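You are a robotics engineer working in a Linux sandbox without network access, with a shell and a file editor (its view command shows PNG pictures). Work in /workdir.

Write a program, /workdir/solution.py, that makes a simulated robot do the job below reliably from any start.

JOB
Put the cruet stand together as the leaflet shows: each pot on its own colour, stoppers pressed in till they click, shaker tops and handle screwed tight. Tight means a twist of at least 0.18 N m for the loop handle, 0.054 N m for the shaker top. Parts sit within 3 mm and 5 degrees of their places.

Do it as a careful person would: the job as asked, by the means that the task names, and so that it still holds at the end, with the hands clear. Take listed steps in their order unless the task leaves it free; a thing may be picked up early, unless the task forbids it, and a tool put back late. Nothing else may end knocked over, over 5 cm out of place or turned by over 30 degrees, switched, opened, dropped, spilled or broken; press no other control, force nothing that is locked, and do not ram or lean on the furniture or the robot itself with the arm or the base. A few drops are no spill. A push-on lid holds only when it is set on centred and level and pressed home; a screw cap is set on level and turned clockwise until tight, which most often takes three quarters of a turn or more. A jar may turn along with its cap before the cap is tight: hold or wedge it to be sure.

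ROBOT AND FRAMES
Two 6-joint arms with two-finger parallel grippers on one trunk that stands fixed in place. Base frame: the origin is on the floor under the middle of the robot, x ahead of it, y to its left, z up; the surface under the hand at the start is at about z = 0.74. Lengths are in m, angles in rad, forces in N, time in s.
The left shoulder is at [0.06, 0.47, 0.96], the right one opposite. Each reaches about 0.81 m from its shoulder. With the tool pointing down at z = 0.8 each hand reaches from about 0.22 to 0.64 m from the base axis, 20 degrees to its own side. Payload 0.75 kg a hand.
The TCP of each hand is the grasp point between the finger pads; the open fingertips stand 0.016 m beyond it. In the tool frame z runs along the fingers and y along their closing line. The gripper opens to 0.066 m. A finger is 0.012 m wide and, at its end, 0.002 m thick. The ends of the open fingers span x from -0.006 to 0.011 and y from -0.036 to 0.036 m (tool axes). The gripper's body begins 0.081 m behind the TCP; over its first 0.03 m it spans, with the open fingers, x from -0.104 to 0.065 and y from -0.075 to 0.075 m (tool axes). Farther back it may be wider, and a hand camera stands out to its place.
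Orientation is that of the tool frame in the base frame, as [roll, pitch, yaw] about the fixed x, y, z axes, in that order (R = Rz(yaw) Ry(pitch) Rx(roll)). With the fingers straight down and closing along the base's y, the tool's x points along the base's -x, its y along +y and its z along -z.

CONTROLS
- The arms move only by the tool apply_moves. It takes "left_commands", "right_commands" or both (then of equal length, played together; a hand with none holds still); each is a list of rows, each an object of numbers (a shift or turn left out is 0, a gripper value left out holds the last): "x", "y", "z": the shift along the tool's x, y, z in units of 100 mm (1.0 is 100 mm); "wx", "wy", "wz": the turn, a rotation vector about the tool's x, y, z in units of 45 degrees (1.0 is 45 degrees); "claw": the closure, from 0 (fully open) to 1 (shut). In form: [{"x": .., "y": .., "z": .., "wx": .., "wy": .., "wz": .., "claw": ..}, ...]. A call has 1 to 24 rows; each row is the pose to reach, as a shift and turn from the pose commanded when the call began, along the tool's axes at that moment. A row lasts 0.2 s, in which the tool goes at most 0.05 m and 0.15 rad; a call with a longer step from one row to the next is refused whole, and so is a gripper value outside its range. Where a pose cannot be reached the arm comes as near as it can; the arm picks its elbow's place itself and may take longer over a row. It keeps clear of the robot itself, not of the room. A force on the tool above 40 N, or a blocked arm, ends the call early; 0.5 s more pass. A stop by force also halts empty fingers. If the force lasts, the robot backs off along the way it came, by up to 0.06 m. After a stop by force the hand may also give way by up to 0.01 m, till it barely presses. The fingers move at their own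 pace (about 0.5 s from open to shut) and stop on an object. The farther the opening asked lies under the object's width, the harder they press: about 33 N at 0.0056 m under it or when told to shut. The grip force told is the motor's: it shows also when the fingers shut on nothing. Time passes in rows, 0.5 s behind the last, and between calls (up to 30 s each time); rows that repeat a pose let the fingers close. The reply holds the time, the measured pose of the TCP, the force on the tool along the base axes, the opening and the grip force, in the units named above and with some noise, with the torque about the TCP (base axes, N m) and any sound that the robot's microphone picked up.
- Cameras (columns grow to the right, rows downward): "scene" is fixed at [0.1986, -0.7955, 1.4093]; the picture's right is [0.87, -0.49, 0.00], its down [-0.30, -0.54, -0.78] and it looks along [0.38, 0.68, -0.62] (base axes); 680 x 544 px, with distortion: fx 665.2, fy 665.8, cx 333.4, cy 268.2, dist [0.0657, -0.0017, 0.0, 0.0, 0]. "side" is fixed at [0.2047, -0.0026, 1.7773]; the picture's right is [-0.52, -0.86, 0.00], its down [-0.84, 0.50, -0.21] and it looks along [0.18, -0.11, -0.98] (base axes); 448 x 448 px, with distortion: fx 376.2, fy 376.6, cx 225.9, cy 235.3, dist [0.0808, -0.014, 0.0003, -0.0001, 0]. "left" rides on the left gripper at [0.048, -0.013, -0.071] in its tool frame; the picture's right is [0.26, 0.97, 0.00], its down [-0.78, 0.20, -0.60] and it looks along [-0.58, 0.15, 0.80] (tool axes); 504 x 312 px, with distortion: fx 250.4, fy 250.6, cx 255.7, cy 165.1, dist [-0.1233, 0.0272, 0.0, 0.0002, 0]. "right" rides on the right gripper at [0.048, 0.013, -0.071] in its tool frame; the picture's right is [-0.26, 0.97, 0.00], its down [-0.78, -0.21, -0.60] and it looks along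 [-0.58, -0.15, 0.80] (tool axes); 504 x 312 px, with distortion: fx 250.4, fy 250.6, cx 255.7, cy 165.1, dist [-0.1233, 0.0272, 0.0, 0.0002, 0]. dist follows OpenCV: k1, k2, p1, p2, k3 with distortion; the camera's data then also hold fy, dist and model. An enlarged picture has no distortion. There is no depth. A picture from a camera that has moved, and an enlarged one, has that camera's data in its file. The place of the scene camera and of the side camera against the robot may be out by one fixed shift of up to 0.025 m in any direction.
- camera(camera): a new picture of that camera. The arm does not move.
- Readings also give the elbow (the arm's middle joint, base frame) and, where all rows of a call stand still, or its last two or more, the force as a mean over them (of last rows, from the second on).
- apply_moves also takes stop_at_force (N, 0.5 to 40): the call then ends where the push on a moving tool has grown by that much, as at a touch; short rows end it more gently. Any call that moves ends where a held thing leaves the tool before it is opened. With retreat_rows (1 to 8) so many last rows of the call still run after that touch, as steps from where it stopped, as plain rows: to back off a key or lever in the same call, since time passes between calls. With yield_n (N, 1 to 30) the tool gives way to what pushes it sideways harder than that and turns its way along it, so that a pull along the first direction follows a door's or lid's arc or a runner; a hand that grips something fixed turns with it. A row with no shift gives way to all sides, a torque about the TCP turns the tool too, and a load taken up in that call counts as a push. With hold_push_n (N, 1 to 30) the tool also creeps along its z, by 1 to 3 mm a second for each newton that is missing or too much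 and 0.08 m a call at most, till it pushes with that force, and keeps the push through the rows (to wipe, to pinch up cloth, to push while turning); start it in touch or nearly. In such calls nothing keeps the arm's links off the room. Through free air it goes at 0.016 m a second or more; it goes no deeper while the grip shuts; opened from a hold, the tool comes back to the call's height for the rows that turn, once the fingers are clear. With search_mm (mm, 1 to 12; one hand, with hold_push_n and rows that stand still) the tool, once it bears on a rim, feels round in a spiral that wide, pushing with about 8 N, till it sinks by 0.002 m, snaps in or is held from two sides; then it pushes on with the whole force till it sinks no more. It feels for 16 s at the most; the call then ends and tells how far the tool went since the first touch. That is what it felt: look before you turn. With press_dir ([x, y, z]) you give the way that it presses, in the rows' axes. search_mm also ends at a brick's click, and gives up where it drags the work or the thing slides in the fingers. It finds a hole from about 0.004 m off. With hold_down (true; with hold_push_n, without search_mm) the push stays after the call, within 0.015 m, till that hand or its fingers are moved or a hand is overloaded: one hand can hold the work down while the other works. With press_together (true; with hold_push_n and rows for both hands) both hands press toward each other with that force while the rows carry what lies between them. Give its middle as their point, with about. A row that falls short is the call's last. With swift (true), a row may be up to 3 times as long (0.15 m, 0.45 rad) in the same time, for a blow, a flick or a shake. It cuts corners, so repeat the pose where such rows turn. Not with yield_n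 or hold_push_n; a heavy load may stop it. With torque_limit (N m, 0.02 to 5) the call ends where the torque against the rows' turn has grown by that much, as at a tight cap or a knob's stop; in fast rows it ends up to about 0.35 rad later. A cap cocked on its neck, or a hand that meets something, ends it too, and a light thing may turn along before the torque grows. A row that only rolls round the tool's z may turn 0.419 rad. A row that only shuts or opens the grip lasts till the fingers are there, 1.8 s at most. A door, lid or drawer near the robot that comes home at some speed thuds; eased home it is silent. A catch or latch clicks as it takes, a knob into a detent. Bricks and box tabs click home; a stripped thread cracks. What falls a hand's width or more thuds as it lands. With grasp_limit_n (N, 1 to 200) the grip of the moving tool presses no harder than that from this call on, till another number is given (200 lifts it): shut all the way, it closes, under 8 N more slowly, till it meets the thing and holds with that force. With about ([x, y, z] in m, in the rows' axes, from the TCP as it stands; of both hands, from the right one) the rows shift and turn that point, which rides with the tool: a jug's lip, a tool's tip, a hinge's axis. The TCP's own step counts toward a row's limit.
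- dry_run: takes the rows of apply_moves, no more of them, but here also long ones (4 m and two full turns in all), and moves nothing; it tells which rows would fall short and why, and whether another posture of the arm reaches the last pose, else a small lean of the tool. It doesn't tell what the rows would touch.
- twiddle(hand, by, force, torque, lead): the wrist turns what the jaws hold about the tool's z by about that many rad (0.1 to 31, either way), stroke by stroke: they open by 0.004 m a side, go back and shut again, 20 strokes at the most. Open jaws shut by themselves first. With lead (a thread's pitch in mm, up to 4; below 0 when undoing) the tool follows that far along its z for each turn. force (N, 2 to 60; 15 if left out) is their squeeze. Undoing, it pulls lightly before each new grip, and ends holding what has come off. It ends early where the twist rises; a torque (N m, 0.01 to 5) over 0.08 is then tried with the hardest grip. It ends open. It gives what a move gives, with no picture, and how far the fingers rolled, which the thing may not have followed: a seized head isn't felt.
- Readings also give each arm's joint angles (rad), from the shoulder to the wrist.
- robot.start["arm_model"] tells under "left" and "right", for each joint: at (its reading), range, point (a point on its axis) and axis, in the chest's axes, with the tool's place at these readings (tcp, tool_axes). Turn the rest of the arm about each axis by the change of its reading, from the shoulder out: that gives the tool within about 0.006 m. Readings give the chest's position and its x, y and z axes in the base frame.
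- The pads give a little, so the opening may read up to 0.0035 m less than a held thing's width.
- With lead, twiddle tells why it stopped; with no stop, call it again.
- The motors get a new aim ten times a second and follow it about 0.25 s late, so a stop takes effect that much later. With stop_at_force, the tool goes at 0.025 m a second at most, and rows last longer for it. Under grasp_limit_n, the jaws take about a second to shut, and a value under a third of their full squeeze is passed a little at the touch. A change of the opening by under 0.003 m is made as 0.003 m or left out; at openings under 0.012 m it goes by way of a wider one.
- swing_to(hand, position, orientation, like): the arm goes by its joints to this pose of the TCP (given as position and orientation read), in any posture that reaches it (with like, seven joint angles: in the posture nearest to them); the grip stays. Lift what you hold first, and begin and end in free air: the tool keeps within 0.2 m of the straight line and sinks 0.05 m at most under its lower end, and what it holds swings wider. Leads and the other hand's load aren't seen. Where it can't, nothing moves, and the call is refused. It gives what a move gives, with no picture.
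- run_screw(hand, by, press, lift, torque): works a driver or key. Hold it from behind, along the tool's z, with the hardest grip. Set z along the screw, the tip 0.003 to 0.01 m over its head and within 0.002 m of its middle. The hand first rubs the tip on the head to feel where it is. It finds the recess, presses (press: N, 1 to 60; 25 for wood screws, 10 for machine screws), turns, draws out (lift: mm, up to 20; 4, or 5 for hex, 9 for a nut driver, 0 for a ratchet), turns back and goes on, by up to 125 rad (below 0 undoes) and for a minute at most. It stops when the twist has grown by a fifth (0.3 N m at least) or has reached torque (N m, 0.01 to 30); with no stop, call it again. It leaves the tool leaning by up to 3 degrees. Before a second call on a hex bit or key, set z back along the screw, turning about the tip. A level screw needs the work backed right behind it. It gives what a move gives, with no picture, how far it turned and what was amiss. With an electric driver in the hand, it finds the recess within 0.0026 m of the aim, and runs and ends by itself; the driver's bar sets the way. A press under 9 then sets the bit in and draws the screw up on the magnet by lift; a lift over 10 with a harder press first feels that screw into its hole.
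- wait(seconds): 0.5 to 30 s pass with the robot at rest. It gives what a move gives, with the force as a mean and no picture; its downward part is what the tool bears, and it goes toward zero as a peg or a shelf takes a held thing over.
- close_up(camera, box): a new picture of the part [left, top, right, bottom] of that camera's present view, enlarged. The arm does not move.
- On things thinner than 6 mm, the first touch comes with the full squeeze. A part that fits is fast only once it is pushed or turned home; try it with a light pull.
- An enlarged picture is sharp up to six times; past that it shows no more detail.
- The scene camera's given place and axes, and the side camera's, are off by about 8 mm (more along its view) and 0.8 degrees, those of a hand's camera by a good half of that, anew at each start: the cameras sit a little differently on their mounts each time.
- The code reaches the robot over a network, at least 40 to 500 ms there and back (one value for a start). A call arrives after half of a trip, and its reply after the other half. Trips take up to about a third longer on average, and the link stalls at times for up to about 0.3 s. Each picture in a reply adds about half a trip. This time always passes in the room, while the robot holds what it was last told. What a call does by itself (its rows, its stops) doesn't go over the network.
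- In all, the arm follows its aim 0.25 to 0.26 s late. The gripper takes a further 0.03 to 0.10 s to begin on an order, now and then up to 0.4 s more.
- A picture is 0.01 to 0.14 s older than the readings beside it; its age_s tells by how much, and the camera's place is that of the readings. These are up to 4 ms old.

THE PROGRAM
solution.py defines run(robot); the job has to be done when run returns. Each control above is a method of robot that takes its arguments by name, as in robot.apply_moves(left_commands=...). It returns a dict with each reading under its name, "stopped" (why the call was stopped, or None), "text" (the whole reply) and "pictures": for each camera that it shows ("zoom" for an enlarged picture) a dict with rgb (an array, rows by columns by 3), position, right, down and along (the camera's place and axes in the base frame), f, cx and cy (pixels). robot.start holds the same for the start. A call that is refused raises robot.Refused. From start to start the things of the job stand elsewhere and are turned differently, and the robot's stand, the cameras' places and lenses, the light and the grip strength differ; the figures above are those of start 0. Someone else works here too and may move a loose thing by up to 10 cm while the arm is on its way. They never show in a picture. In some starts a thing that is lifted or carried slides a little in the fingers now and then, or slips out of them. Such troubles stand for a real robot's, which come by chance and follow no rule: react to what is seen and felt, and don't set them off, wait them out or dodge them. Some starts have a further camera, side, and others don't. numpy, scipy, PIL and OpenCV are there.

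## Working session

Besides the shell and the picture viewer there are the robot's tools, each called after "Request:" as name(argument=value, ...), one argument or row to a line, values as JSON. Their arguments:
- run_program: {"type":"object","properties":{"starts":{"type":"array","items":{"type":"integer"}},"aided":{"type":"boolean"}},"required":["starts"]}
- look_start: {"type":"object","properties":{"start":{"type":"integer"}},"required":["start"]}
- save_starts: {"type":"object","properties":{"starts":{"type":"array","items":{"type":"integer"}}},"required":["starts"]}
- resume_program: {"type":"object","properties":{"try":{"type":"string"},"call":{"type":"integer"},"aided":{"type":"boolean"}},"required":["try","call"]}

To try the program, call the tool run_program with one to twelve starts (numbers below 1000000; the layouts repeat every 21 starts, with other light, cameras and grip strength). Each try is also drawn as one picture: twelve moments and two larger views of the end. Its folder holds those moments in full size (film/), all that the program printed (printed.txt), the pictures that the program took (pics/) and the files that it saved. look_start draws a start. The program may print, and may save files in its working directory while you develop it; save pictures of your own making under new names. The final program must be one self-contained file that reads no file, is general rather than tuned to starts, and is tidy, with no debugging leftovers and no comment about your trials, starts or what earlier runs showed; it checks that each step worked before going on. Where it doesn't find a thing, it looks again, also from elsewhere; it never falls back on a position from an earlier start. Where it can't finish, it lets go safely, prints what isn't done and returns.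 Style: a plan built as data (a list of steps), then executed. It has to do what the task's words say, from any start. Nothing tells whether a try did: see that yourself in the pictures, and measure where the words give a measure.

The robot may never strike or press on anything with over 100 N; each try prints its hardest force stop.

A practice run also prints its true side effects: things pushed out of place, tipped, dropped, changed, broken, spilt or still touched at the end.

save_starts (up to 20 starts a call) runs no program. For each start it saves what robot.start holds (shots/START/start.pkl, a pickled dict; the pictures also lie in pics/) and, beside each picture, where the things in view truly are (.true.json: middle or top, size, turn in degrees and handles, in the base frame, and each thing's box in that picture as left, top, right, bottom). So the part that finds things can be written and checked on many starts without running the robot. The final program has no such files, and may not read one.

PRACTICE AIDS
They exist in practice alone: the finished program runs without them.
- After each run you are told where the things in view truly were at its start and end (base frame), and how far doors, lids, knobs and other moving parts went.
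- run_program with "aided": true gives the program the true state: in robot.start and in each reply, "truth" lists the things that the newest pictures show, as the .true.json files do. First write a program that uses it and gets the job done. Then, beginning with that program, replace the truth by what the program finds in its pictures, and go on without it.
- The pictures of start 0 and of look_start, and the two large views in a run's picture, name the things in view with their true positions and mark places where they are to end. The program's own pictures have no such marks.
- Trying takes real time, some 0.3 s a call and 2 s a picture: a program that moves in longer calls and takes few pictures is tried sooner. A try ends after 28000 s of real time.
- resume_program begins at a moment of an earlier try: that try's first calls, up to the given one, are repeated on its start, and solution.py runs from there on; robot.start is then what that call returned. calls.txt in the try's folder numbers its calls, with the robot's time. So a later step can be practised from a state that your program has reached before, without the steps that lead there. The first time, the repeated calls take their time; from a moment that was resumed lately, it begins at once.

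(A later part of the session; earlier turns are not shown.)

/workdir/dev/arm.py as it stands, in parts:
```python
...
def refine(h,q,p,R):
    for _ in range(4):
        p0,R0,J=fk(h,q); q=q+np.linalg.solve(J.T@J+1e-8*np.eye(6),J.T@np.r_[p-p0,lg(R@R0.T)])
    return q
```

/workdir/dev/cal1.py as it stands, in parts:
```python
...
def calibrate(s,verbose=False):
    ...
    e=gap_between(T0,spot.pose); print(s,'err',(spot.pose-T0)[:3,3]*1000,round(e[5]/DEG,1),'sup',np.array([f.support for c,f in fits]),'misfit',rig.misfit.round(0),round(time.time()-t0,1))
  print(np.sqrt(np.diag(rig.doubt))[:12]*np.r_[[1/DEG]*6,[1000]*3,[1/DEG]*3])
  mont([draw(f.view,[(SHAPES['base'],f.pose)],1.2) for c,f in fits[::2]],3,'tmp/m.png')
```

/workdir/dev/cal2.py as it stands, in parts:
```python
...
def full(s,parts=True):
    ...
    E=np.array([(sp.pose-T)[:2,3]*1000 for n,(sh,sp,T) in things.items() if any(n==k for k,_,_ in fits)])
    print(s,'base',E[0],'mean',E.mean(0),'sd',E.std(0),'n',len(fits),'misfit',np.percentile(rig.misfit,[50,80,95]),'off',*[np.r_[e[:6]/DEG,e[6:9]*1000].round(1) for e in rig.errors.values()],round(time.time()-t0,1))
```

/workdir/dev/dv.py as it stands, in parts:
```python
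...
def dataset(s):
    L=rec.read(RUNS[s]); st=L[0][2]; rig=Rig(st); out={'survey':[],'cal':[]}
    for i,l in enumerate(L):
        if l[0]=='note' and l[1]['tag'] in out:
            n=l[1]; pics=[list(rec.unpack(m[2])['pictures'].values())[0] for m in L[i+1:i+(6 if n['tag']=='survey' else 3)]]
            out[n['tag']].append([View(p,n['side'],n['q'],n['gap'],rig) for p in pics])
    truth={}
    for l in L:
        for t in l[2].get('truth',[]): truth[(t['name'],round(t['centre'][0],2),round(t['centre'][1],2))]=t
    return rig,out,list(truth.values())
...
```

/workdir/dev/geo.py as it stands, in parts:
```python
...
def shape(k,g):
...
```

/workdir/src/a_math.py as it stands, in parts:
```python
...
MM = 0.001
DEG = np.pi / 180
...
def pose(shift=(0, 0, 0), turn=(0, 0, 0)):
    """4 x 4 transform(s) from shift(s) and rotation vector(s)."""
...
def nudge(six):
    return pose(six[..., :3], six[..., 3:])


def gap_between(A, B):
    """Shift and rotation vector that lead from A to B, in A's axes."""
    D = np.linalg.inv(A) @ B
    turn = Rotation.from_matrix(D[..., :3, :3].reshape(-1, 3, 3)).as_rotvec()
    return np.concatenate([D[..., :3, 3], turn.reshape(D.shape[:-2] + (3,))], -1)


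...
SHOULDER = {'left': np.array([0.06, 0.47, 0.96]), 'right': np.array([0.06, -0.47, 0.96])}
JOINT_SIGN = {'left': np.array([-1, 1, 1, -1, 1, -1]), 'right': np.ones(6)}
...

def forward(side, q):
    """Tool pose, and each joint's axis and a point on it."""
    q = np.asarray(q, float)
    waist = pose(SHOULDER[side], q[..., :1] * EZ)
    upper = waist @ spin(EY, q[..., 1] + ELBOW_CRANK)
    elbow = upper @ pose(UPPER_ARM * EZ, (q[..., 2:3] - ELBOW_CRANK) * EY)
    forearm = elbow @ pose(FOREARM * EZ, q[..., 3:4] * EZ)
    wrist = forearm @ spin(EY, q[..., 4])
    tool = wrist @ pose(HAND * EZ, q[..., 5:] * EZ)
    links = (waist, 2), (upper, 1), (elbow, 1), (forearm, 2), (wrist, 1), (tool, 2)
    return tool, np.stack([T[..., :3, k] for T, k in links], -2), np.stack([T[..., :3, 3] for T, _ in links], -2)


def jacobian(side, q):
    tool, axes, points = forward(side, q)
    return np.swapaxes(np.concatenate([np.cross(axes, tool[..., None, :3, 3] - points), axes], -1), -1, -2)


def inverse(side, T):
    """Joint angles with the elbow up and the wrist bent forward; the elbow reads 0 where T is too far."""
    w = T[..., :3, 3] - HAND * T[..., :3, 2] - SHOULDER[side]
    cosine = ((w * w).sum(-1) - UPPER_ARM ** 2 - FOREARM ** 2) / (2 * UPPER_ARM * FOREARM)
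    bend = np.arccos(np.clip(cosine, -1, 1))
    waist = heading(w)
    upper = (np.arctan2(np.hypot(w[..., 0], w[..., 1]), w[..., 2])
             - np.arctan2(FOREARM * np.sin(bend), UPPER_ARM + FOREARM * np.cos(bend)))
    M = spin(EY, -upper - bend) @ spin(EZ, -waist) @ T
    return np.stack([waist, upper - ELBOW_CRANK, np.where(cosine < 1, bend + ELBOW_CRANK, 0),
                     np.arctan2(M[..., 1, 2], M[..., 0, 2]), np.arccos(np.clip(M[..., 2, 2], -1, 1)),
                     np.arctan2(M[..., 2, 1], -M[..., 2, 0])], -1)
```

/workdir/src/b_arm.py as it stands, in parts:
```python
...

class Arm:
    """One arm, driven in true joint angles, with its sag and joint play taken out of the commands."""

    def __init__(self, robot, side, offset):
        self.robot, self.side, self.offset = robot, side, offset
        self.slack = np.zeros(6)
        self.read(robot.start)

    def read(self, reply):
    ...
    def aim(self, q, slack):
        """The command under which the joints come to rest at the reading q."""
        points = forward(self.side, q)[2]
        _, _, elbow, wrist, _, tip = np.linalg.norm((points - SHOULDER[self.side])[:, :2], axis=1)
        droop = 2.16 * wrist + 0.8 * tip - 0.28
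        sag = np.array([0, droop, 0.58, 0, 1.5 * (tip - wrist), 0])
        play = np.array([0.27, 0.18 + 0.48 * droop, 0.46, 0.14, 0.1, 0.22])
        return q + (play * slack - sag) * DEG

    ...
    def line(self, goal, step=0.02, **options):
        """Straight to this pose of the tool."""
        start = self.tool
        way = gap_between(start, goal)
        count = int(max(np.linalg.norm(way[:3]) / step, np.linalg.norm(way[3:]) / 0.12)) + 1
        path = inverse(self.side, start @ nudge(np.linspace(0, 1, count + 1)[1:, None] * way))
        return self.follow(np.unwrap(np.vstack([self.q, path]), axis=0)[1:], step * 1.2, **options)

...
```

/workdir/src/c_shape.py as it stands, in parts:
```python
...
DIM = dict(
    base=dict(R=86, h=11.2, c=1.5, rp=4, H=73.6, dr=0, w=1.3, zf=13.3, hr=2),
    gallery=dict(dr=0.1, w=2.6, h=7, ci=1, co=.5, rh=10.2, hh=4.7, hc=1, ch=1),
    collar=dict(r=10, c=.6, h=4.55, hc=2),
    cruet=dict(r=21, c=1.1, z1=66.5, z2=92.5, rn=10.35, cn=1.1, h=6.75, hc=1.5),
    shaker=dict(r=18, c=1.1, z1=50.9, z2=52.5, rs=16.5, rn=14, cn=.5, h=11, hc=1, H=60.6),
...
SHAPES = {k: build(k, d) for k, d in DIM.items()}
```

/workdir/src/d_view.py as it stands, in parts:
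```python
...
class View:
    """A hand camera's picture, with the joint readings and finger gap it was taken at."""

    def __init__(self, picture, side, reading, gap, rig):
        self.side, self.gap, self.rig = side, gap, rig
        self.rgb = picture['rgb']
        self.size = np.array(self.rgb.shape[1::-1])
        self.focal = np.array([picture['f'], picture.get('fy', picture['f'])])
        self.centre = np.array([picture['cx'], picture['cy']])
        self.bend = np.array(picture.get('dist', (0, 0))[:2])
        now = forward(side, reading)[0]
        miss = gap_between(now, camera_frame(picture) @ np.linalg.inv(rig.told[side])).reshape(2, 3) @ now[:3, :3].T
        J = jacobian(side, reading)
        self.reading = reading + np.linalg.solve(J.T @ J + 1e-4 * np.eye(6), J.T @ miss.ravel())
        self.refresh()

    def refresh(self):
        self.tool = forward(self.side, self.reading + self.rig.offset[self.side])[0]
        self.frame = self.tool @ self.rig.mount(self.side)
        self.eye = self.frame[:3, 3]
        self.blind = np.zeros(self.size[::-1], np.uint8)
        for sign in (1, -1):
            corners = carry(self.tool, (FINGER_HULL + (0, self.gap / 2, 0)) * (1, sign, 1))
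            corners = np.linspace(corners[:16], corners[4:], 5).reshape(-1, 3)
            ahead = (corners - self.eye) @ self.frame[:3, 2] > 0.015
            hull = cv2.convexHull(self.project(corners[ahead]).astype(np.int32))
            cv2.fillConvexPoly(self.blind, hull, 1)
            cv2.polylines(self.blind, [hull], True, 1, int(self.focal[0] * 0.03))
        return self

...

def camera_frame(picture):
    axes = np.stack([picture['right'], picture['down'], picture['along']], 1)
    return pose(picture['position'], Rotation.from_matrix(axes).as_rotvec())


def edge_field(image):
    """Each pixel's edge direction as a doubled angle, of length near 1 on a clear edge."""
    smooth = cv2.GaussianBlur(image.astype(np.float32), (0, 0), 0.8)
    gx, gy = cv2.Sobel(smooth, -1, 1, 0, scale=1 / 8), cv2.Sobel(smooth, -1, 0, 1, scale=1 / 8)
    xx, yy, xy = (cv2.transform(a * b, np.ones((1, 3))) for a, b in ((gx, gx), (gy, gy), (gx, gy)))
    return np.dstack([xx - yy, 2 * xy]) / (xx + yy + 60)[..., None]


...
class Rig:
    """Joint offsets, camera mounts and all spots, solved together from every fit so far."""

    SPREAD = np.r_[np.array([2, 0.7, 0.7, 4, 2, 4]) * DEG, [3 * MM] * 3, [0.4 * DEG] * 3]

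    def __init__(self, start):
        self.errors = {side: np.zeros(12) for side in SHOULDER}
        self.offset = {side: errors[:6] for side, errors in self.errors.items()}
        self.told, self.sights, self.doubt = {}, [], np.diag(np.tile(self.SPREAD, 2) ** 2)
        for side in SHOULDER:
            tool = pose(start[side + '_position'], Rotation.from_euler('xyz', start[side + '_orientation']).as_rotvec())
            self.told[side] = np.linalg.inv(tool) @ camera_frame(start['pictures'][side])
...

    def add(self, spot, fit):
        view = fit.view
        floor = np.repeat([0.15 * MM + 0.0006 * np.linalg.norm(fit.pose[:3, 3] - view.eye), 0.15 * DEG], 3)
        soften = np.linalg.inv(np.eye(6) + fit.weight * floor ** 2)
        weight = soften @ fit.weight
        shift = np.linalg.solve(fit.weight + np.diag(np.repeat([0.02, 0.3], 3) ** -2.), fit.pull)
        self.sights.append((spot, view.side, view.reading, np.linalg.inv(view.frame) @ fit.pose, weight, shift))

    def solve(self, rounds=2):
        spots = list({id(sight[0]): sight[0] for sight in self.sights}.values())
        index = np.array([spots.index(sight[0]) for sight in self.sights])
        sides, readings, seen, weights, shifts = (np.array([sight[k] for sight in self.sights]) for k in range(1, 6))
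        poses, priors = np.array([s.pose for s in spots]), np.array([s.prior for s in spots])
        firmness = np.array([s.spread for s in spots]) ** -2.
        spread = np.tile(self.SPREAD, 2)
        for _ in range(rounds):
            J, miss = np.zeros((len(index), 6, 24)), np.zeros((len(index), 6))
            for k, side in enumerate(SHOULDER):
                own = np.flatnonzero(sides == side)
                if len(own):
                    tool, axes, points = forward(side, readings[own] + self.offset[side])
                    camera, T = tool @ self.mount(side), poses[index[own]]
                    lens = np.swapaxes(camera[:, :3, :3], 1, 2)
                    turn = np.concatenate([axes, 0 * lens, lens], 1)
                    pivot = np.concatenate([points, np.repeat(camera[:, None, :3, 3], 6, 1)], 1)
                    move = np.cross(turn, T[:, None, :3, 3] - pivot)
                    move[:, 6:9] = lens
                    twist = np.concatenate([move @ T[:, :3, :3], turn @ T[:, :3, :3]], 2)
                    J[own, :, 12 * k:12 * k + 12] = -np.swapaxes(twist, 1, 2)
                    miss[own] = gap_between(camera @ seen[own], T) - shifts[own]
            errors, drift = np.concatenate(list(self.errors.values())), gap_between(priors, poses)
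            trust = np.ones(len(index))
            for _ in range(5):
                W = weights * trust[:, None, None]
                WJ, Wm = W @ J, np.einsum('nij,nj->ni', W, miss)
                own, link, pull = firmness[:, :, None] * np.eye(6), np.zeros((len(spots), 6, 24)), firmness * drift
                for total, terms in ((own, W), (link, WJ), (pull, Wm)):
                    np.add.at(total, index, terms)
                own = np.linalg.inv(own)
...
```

```bash
cd /workdir; python3 - <<'E'
import re
a=open('src/a_math.py').read()
a=a.replace('''def forward(side, q):
    """Tool pose, and each joint's axis and a point on it."""''','''def forward(shoulder, q):
    """Tool pose, and each joint's axis and a point on it."""''').replace("waist = pose(SHOULDER[side], q","waist = pose(shoulder, q")
a=a.replace('''def jacobian(side, q):
    tool, axes, points = forward(side, q)
    return np.swapaxes(np.concatenate([np.cross(axes, tool[..., None, :3, 3] - points), axes], -1), -1, -2)
''','''def refine(shoulder, q, T):
    """Rounded joint readings, sharpened by the tool pose T that was read with them."""
    tool, axes, points = forward(shoulder, q)
    J = np.hstack([np.cross(axes, tool[:3, 3] - points), axes])
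    miss = (gap_between(tool, T).reshape(2, 3) @ tool[:3, :3].T).ravel()
    weighted = J * np.repeat([100, 3], 3)
    return q + np.linalg.solve(weighted @ J.T + 0.5 * np.eye(6), weighted @ miss)
''').replace("def inverse(side, T):","def inverse(shoulder, T):").replace("- SHOULDER[side]\n    cosine","- shoulder\n    cosine")
open('src/a_math.py','w').write(a)
b=open('src/b_arm.py').read()
i=b.index('    def __init__'); j=b.index('    def aim')
b=b[:i]+'''    def __init__(self, robot, side):
        self.robot, self.side = robot, side
        self.errors = np.zeros(15)
        self.offset = self.errors[:6]
        self.slack = np.zeros(6)
        self.read(robot.start)
        read_tool = forward(SHOULDER[side], self.reading)[0]
        self.told_mount = np.linalg.inv(read_tool) @ camera_frame(robot.start['pictures'][side])

    def read(self, reply):
        side = self.side
        T = pose(reply[side + '_position'], Rotation.from_euler('xyz', reply[side + '_orientation']).as_rotvec())
        self.reading = refine(SHOULDER[side], np.delete(reply[side + '_joint angles'], 2) * JOINT_SIGN[side], T)
        self.gap = reply[side + '_finger_gap']
        self.force = np.array(reply[side + '_force'])
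        self.reply = reply

    @property
    def shoulder(self):
        return SHOULDER[self.side] + self.errors[6:9]

    @property
    def mount(self):
        return self.told_mount @ nudge(self.errors[9:])

    @property
    def q(self):
        return self.reading + self.offset

    @property
    def tool(self):
        return self.place(self.q)

    def place(self, q):
        return forward(self.shoulder, q)[0]

    def solve(self, T):
        return inverse(self.shoulder, T)

'''+b[j:]
b=b.replace("points = forward(self.side, q)[2]\n        _, _, elbow, wrist, _, tip = np.linalg.norm((points - SHOULDER[self.side])[:, :2], axis=1)","wrist, tip = np.linalg.norm(forward(np.zeros(3), q)[2][4:, :2], axis=1)")
b=re.sub(r"forward\(self\.side, (.*?)\)\[0\]",r"self.place(\1)",b).replace("inverse(self.side, ","self.solve(").replace("forward(self.side,","forward(self.shoulder,")
b=b.replace("class Arm:",'''def camera_frame(picture):
    axes = np.stack([picture['right'], picture['down'], picture['along']], 1)
    return pose(picture['position'], Rotation.from_matrix(axes).as_rotvec())


class Arm:''')
open('src/b_arm.py','w').write(b)
d=open('src/d_view.py').read()
i=d.index("    def __init__(self, picture"); j=d.index("        self.eye = self.frame")
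d=d[:i]+'''    def __init__(self, picture, arm):
        self.arm, self.gap = arm, arm.gap
        self.rgb = picture['rgb']
        self.size = np.array(self.rgb.shape[1::-1])
        self.focal = np.array([picture['f'], picture.get('fy', picture['f'])])
        self.centre = np.array([picture['cx'], picture['cy']])
        self.bend = np.array(picture.get('dist', (0, 0))[:2])
        self.reading = refine(SHOULDER[arm.side], arm.reading, camera_frame(picture) @ np.linalg.inv(arm.told_mount))
        self.refresh()

    def refresh(self):
        self.tool = self.arm.place(self.reading + self.arm.offset)
        self.frame = self.tool @ self.arm.mount
'''+d[j:]
i=d.index("def camera_frame"); j=d.index("def edge_field"); d=d[:i]+d[j:]
i=d.index('    SPREAD = np.r_'); j=d.index("    def add(self, spot")
d=d[:i]+'''    SPREAD = np.r_[np.array([1.2, 0.3, 0.4, 3.5, 3, 3.5]) * DEG, np.array([7, 2, 1.2, 4, 4, 7]) * MM, [0.35 * DEG] * 3]

    def __init__(self, arms):
        self.arms, self.sights = arms, []
        self.doubt = np.diag(np.tile(self.SPREAD, 2) ** 2)

'''+d[j:]
d=d.replace("(spot, view.side, view.reading,","(spot, view.arm.side, view.reading,")
d=d.replace('''            for k, side in enumerate(SHOULDER):
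                own = np.flatnonzero(sides == side)''','''            for k, arm in enumerate(self.arms):
                own = np.flatnonzero(sides == arm.side)''')
d=d.replace("forward(side, readings[own] + self.offset[side])","forward(arm.shoulder, readings[own] + arm.offset)").replace("tool @ self.mount(side), poses","tool @ arm.mount, poses")
d=d.replace("[axes, 0 * lens, lens]","[axes, 0 * lens, 0 * lens, lens]").replace("camera[:, None, :3, 3], 6, 1)","camera[:, None, :3, 3], 9, 1)").replace("move[:, 6:9] = lens","move[:, 6:9], move[:, 9:12] = np.eye(3), lens")
d=d.replace("12 * k:12 * k + 12","15 * k:15 * k + 15").replace(", 24)",", 30)").replace("np.concatenate(list(self.errors.values()))","np.concatenate([arm.errors for arm in self.arms])")
d=d.replace('''            for k, side in enumerate(SHOULDER):
                self.errors[side] += change[15 * k:15 * k + 15]''','''            for arm, part in zip(self.arms, change.reshape(2, -1)):
                arm.errors += part''')
open('src/d_view.py','w').write(d)
v=open('dev/dv.py').read()
v=v.replace("rig=Rig(st); out","arms={h:Arm(type('R',(),dict(start=st)),h) for h in SHOULDER}; rig=Rig(list(arms.values())); out").replace("            out[n['tag']].append([View(p,n['side'],n['q'],n['gap'],rig) for p in pics])","            a=arms[n['side']]; a.reading=n['q']; a.gap=n['gap']; out[n['tag']].append([View(p,a) for p in pics])")
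open('dev/dv.py','w').write(v)
c=open('dev/cal1.py').read().replace("v.side","v.arm.side").replace("[:12]*np.r_[[1/DEG]*6,[1000]*3","[:15]*np.r_[[1/DEG]*6,[1000]*6"); open('dev/cal1.py','w').write(c)
c=open('dev/cal2.py').read().replace("*[np.r_[e[:6]/DEG,e[6:9]*1000].round(1) for e in rig.errors.values()]","*[(a.errors[6:12]*1000).round(1) for a in rig.arms]"); open('dev/cal2.py','w').write(c)
E
grep -n "self.place" src/b_arm.py; python3 dev/cal2.py $(seq 21 32)
```

```text
43:        return self.place(self.q)
70:            line = self.place(np.linspace(q, goal, 9))
74:                hop = np.linalg.norm(gap_between(*self.place([last, command])).reshape(2, 3), axis=1)
81:            moves = gap_between(self.place(first), self.place([c for c, _ in batch]))
21 base [ 9.78 -0.39] mean [10.03 -0.55] sd [0.65 0.57] n 51 misfit [1.94 5.17 6.45] off [ 1.9  2.6 -0.4  0.4  2.   2.8] [-4.1 -2.6 -0.   2.1 -0.1  7.7] 3.5
22 base [-2.37 -0.69] mean [-3.94 -1.52] sd [0.85 0.88] n 59 misfit [ 2.33  4.76 11.92] off [-2.4 -0.3 -0.5  3.9 -6.2  5.1] [ 3.5  0.3 -0.7 -3.4  4.8 -2.1] 4.1
23 base [-2.6   1.83] mean [-2.16  0.91] sd [1.2  1.18] n 60 misfit [ 1.9   3.23 14.45] off [ 3.2  1.7 -0.2 -0.  -4.7 -2.4] [-3.1 -1.8 -0.5  0.8 -4.9 -8.8] 3.7
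24 base [ 4.23 -0.78] mean [ 2.69 -1.25] sd [0.88 0.63] n 64 misfit [ 1.83  5.26 12.42] off [-0.2  1.8 -2.9 -5.7  3.   3.2] [-0.4 -1.8 -0.6  2.5 -3.6 -8.5] 3.8
25 base [ 2.38 -2.96] mean [ 1.54 -2.99] sd [0.99 0.69] n 68 misfit [ 2.74  4.97 11.61] off [  0.9   0.6  -0.9  -1.6   4.2 -10.6] [-1.2 -0.5 -2.7  6.   6.  -1.4] 4.1
26 base [-1.06  3.39] mean [-1.36  2.47] sd [1.13 1.04] n 60 misfit [ 3.63  8.02 23.42] off [-0.5  1.3 -0.7 -2.2 -2.4 -2.7] [ 0.8 -1.4 -1.4  3.4 -0.9  6. ] 4.0
27 base [ 8.05 -5.56] mean [ 6.51 -5.85] sd [2.09 1.32] n 80 misfit [ 2.43  5.08 19.55] off [-1.5  1.7  1.2 -1.4 -0.9 -3.1] [ 0.  -1.6 -1.1 -0.8  1.8  7. ] 4.8
28 base [2.2  4.38] mean [1.72 3.2 ] sd [1.23 0.64] n 72 misfit [ 2.96  6.02 14.08] off [-2.5  4.3  1.2  1.2  1.5 -3.7] [ 2.  -4.3 -0.2  2.7  5.1  1.5] 4.2
29 base [0.82 8.66] mean [1.76 6.98] sd [2.11 1.2 ] n 67 misfit [ 2.42  5.56 16.5 ] off [-2.   1.2 -2.1  0.3 -3.6  0.3] [ 1.8 -1.3 -1.2 -1.3  3.4  7. ] 3.8
30 base [ 8.85 -6.02] mean [ 7.14 -5.67] sd [1.82 1.41] n 63 misfit [ 2.84  7.58 20.74] off [-2.3  1.6 -0.1  2.1 -2.7  7.1] [  0.6  -1.5  -0.3  -0.2  -2.5 -11.5] 3.8
31 base [3.62 2.26] mean [3.94 1.67] sd [1.08 0.59] n 69 misfit [ 2.74  5.15 13.05] off [-0.9  0.9 -0.2  4.4  6.9  0. ] [-0.3 -0.9 -0.8  1.8  1.2 -2.5] 4.1
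32 base [-1.13  3.31] mean [-0.91  2.49] sd [1.51 0.76] n 60 misfit [1.86 3.8  8.98] off [-1.5  0.4  0.4 -0.8 -3.4 -1.8] [ 1.8 -0.4  0.4  2.6 -3.8 -4.9] 3.9
```

```bash
cd /workdir; ls -la . src dev runs | head -120
```

```text
.:
total 44
drwxr-xr-x  9 agent agent 4096 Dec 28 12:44 .
drwxr-xr-x 22 root  root  4096 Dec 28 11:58 ..
drwxr-xr-x  3 agent agent 4096 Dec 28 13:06 dev
drwxr-xr-x  2 agent agent 4096 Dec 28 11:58 pics
drwxr-xr-x 37 agent agent 4096 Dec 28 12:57 runs
drwxr-xr-x 42 agent agent 4096 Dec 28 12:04 shots
-rw-r--r--  1 agent agent 2439 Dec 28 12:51 solution.py
drwxr-xr-x  3 agent agent 4096 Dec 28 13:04 src
drwxr-xr-x  3 agent agent 4096 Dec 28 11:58 start0
drwxr-xr-x  2 agent agent 4096 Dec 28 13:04 tmp

dev:
total 92
drwxr-xr-x 3 agent agent 4096 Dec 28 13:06 .
drwxr-xr-x 9 agent agent 4096 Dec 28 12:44 ..
-rw-r--r-- 1 agent agent 1703 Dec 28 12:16 G.json
drwxr-xr-x 2 agent agent 4096 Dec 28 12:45 __pycache__
-rw-r--r-- 1 agent agent  880 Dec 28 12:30 arm.py
-rw-r--r-- 1 agent agent 1977 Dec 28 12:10 base.py
-rw-r--r-- 1 agent agent 1633 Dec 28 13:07 cal1.py
-rw-r--r-- 1 agent agent 1611 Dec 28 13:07 cal2.py
-rw-r--r-- 1 agent agent 1801 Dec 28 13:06 cal3.py
-rw-r--r-- 1 agent agent 1420 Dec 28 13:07 dv.py
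-rw-r--r-- 1 agent agent 5660 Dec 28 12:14 eng.py
-rw-r--r-- 1 agent agent 2905 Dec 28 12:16 fitgeo.py
-rw-r--r-- 1 agent agent 4434 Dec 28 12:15 geo.py
-rw-r--r-- 1 agent agent 2514 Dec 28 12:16 handcal.py
-rw-r--r-- 1 agent agent 4503 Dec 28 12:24 hc2.py
-rw-r--r-- 1 agent agent 2719 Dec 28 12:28 kin.py
-rw-r--r-- 1 agent agent  721 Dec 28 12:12 mont.py
-rw-r--r-- 1 agent agent 1375 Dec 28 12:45 rec.py
-rw-r--r-- 1 agent agent  160 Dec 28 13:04 v1.py
-rw-r--r-- 1 agent agent  363 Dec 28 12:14 view.py

runs:
total 148
drwxr-xr-x 37 agent agent 4096 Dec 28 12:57 .
drwxr-xr-x  9 agent agent 4096 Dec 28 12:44 ..
drwxr-xr-x  4 agent agent 4096 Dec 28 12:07 003_start0
drwxr-xr-x  4 agent agent 4096 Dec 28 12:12 004_start2
drwxr-xr-x  4 agent agent 4096 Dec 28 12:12 004_start23
drwxr-xr-x  4 agent agent 4096 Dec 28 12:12 004_start5
drwxr-xr-x  4 agent agent 4096 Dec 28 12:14 005_start2
drwxr-xr-x  4 agent agent 4096 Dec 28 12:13 005_start20
drwxr-xr-x  4 agent agent 4096 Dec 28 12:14 005_start3
drwxr-xr-x  4 agent agent 4096 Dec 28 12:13 005_start7
drwxr-xr-x  4 agent agent 4096 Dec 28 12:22 006_start18
drwxr-xr-x  4 agent agent 4096 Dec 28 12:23 006_start2
drwxr-xr-x  4 agent agent 4096 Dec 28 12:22 006_start5
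drwxr-xr-x  4 agent agent 4096 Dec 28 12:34 007_start1
drwxr-xr-x  4 agent agent 4096 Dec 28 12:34 007_start11
drwxr-xr-x  4 agent agent 4096 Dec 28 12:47 008_start0
drwxr-xr-x  4 agent agent 4096 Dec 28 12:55 009_start21
drwxr-xr-x  4 agent agent 4096 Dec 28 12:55 009_start22
drwxr-xr-x  4 agent agent 4096 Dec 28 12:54 009_start23
drwxr-xr-x  4 agent agent 4096 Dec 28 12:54 009_start24
drwxr-xr-x  4 agent agent 4096 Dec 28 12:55 009_start25
drwxr-xr-x  4 agent agent 4096 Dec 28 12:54 009_start26
drwxr-xr-x  4 agent agent 4096 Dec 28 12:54 009_start27
drwxr-xr-x  4 agent agent 4096 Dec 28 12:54 009_start28
drwxr-xr-x  4 agent agent 4096 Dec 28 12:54 009_start29
drwxr-xr-x  4 agent agent 4096 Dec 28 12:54 009_start30
drwxr-xr-x  4 agent agent 4096 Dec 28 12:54 009_start31
drwxr-xr-x  4 agent agent 4096 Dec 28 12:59 010_start32
drwxr-xr-x  4 agent agent 4096 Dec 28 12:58 010_start33
drwxr-xr-x  4 agent agent 4096 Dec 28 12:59 010_start34
drwxr-xr-x  4 agent agent 4096 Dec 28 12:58 010_start35
drwxr-xr-x  4 agent agent 4096 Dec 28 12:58 010_start36
drwxr-xr-x  4 agent agent 4096 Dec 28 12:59 010_start37
drwxr-xr-x  4 agent agent 4096 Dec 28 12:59 010_start38
drwxr-xr-x  4 agent agent 4096 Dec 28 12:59 010_start39
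drwxr-xr-x  4 agent agent 4096 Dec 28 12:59 010_start40
drwxr-xr-x  4 agent agent 4096 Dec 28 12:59 010_start41

src:
total 56
drwxr-xr-x 3 agent agent  4096 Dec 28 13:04 .
drwxr-xr-x 9 agent agent  4096 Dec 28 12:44 ..
drwxr-xr-x 2 agent agent  4096 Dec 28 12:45 __pycache__
-rw-r--r-- 1 agent agent  4280 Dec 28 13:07 a_math.py
-rw-r--r-- 1 agent agent  5301 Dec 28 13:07 b_arm.py
-rw-r--r-- 1 agent agent  8844 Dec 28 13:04 c_shape.py
-rw-r--r-- 1 agent agent 13700 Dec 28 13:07 d_view.py
```

```bash
cd /workdir; cat src/a_math.py src/b_arm.py
```

```text
import cv2
import numpy as np
from scipy import ndimage
from scipy.spatial.transform import Rotation

MM = 0.001
DEG = np.pi / 180
TABLE = 0.74
EX, EY, EZ = np.eye(3)


class Trouble(Exception):
    """A step did not work out; the text says what was seen or felt."""


# ------------------------------------------------------------------ geometry

def unit(v):
    v = np.asarray(v, float)
    return v / (np.linalg.norm(v, axis=-1, keepdims=True) + 1e-12)


def wrap(angle):
    return (angle + np.pi) % (2 * np.pi) - np.pi


def pose(shift=(0, 0, 0), turn=(0, 0, 0)):
    """4 x 4 transform(s) from shift(s) and rotation vector(s)."""
    shift, turn = np.broadcast_arrays(np.asarray(shift, float), np.asarray(turn, float))
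    T = np.zeros(shift.shape[:-1] + (4, 4))
    T[..., :3, :3] = Rotation.from_rotvec(np.array(turn).reshape(-1, 3)).as_matrix().reshape(T[..., :3, :3].shape)
    T[..., :3, 3] = shift
    T[..., 3, 3] = 1
    return T


def spin(axis, angle):
    return pose(turn=np.asarray(angle, float)[..., None] * axis)


def nudge(six):
    return pose(six[..., :3], six[..., 3:])


def gap_between(A, B):
    """Shift and rotation vector that lead from A to B, in A's axes."""
    D = np.linalg.inv(A) @ B
    turn = Rotation.from_matrix(D[..., :3, :3].reshape(-1, 3, 3)).as_rotvec()
    return np.concatenate([D[..., :3, 3], turn.reshape(D.shape[:-2] + (3,))], -1)


def carry(T, points):
    return points @ np.swapaxes(T[..., :3, :3], -1, -2) + T[..., None, :3, 3]


def raised(T, height):
    return pose(np.asarray(height, float)[..., None] * EZ) @ T


def heading(v):
    return np.arctan2(v[..., 1], v[..., 0])


def lean(T):
    return np.arccos(np.clip(T[..., 2, 2], -1, 1))


def tool_pose(point, azimuth, tilt=0.0, roll=0.0):
    """Fingers down, swung by tilt toward azimuth; with no roll the camera is on the trailing side."""
    return pose(point) @ spin(EZ, azimuth) @ spin(EY, np.pi - np.asarray(tilt)) @ spin(EZ, roll)


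# ---------------------------------------------------------------- kinematics

SHOULDER = {'left': np.array([0.06, 0.47, 0.96]), 'right': np.array([0.06, -0.47, 0.96])}
JOINT_SIGN = {'left': np.array([-1, 1, 1, -1, 1, -1]), 'right': np.ones(6)}
UPPER_ARM, ELBOW_CRANK, FOREARM, HAND = 0.30585, 0.19595, 0.3, 0.1997
JOINT_LOW = np.array([-3.0, -1.7, 0.2, -2.95, -1.75, -2.95])
JOINT_HIGH = np.array([3.0, 1.18, 3.0, 2.95, 2.12, 2.95])


def forward(shoulder, q):
    """Tool pose, and each joint's axis and a point on it."""
    q = np.asarray(q, float)
    waist = pose(shoulder, q[..., :1] * EZ)
    upper = waist @ spin(EY, q[..., 1] + ELBOW_CRANK)
    elbow = upper @ pose(UPPER_ARM * EZ, (q[..., 2:3] - ELBOW_CRANK) * EY)
    forearm = elbow @ pose(FOREARM * EZ, q[..., 3:4] * EZ)
    wrist = forearm @ spin(EY, q[..., 4])
    tool = wrist @ pose(HAND * EZ, q[..., 5:] * EZ)
    links = (waist, 2), (upper, 1), (elbow, 1), (forearm, 2), (wrist, 1), (tool, 2)
    return tool, np.stack([T[..., :3, k] for T, k in links], -2), np.stack([T[..., :3, 3] for T, _ in links], -2)


def refine(shoulder, q, T):
    """Rounded joint readings, sharpened by the tool pose T that was read with them."""
    tool, axes, points = forward(shoulder, q)
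    J = np.hstack([np.cross(axes, tool[:3, 3] - points), axes])
    miss = (gap_between(tool, T).reshape(2, 3) @ tool[:3, :3].T).ravel()
    weighted = J * np.repeat([100, 3], 3)
    return q + np.linalg.solve(weighted @ J.T + 0.5 * np.eye(6), weighted @ miss)


def inverse(shoulder, T):
    """Joint angles with the elbow up and the wrist bent forward; the elbow reads 0 where T is too far."""
    w = T[..., :3, 3] - HAND * T[..., :3, 2] - shoulder
    cosine = ((w * w).sum(-1) - UPPER_ARM ** 2 - FOREARM ** 2) / (2 * UPPER_ARM * FOREARM)
    bend = np.arccos(np.clip(cosine, -1, 1))
    waist = heading(w)
    upper = (np.arctan2(np.hypot(w[..., 0], w[..., 1]), w[..., 2])
             - np.arctan2(FOREARM * np.sin(bend), UPPER_ARM + FOREARM * np.cos(bend)))
    M = spin(EY, -upper - bend) @ spin(EZ, -waist) @ T
    return np.stack([waist, upper - ELBOW_CRANK, np.where(cosine < 1, bend + ELBOW_CRANK, 0),
                     np.arctan2(M[..., 1, 2], M[..., 0, 2]), np.arccos(np.clip(M[..., 2, 2], -1, 1)),
                     np.arctan2(M[..., 2, 1], -M[..., 2, 0])], -1)
from a_math import *


def camera_frame(picture):
    axes = np.stack([picture['right'], picture['down'], picture['along']], 1)
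    return pose(picture['position'], Rotation.from_matrix(axes).as_rotvec())


class Arm:
    """One arm, driven in true joint angles, with its sag and joint play taken out of the commands."""

    def __init__(self, robot, side):
        self.robot, self.side = robot, side
        self.errors = np.zeros(15)
        self.offset = self.errors[:6]
        self.slack = np.zeros(6)
        self.read(robot.start)
        read_tool = forward(SHOULDER[side], self.reading)[0]
        self.told_mount = np.linalg.inv(read_tool) @ camera_frame(robot.start['pictures'][side])

    def read(self, reply):
        side = self.side
        T = pose(reply[side + '_position'], Rotation.from_euler('xyz', reply[side + '_orientation']).as_rotvec())
        self.reading = refine(SHOULDER[side], np.delete(reply[side + '_joint angles'], 2) * JOINT_SIGN[side], T)
        self.gap = reply[side + '_finger_gap']
        self.force = np.array(reply[side + '_force'])
        self.reply = reply

    @property
    def shoulder(self):
        return SHOULDER[self.side] + self.errors[6:9]

    @property
    def mount(self):
        return self.told_mount @ nudge(self.errors[9:])

    @property
    def q(self):
        return self.reading + self.offset

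    @property
    def tool(self):
        return self.place(self.q)

    def place(self, q):
        return forward(self.shoulder, q)[0]

    def solve(self, T):
        return inverse(self.shoulder, T)

    def aim(self, q, slack):
        """The command under which the joints come to rest at the reading q."""
        wrist, tip = np.linalg.norm(forward(np.zeros(3), q)[2][4:, :2], axis=1)
        droop = 2.16 * wrist + 0.8 * tip - 0.28
        sag = np.array([0, droop, 0.58, 0, 1.5 * (tip - wrist), 0])
        play = np.array([0.27, 0.18 + 0.48 * droop, 0.46, 0.14, 0.1, 0.22])
        return q + (play * slack - sag) * DEG

    def call(self, name, **arguments):
        reply = getattr(self.robot, name)(**arguments)
        self.read(reply)
        return reply

    def follow(self, path, step=0.04, claw=None, rest=0, **options):
        """Go through these joint angles; returns why the robot stopped early, if it did."""
        q, slack, legs = self.reading, self.slack, []
        last = first = self.aim(q, slack)
        for goal in np.reshape(path, (-1, 6)) - self.offset:
            slack = np.where(np.abs(goal - q) > 0.04 * DEG, np.sign(goal - q), slack)
            line = self.place(np.linspace(q, goal, 9))
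            pace = np.linalg.norm(gap_between(line[:-1], line[1:]).reshape(-1, 2, 3), axis=2).max(0) * 8
            for between in np.linspace(q, goal, int(max(pace[0] / step, pace[1] / 0.135)) + 2)[1:]:
                command = self.aim(between, slack)
                hop = np.linalg.norm(gap_between(*self.place([last, command])).reshape(2, 3), axis=1)
                legs += [(c, slack) for c in np.linspace(last, command, int(max(hop / (0.049, 0.148))) + 2)[1:]]
                last = command
            q = goal
        legs += legs[-1:] * rest
        while legs:
            batch, legs = legs[:24], legs[24:]
            moves = gap_between(self.place(first), self.place([c for c, _ in batch]))
            first, self.slack = batch[-1]
            stopped = self.rows(moves, claw, **options)
            if stopped:
                return stopped
        return None

    def rows(self, moves, claw=None, **options):
        scaled = np.reshape(moves, (-1, 6)) / np.repeat([0.1, np.pi / 4], 3)
        rows = [dict(zip(('x', 'y', 'z', 'wx', 'wy', 'wz'), map(float, row))) for row in scaled]
        if claw is not None:
            rows = [dict(row, claw=float(claw)) for row in rows]
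        return self.call('apply_moves', **{self.side + '_commands': rows}, **options)['stopped']

    def line(self, goal, step=0.02, **options):
        """Straight to this pose of the tool."""
        start = self.tool
        way = gap_between(start, goal)
        count = int(max(np.linalg.norm(way[:3]) / step, np.linalg.norm(way[3:]) / 0.12)) + 1
        path = self.solve(start @ nudge(np.linspace(0, 1, count + 1)[1:, None] * way))
        return self.follow(np.unwrap(np.vstack([self.q, path]), axis=0)[1:], step * 1.2, **options)

    def settle(self, goal, point=(0, 0, 0), within=0.7 * MM, tries=4):
        """Bring a point that rides with the tool to where it would be with the tool at goal."""
        point = np.append(point, 1)
        for _ in range(tries):
            now = self.tool
            miss = ((goal - now) @ point)[:3]
            if np.linalg.norm(gap_between(now, goal)[3:]) > 1.2 * DEG:
                self.line(goal)
            elif np.linalg.norm(miss * (1, 1, 0.5)) > within:
                _, axes, points = forward(self.shoulder, self.q)
                J = np.cross(axes[:3], (now @ point)[:3] - points[:3]).T
                change = np.linalg.solve(J.T @ J + 2e-4 * np.eye(3), J.T @ miss)
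                self.follow(self.q + np.append(change, np.zeros(3)))
            else:
                break
        return ((goal - self.tool) @ point)[:3]

    def jaws(self, gap, **options):
        self.rows(np.zeros(6), np.clip(1 - gap / 0.066, 0, 1), **options)
```

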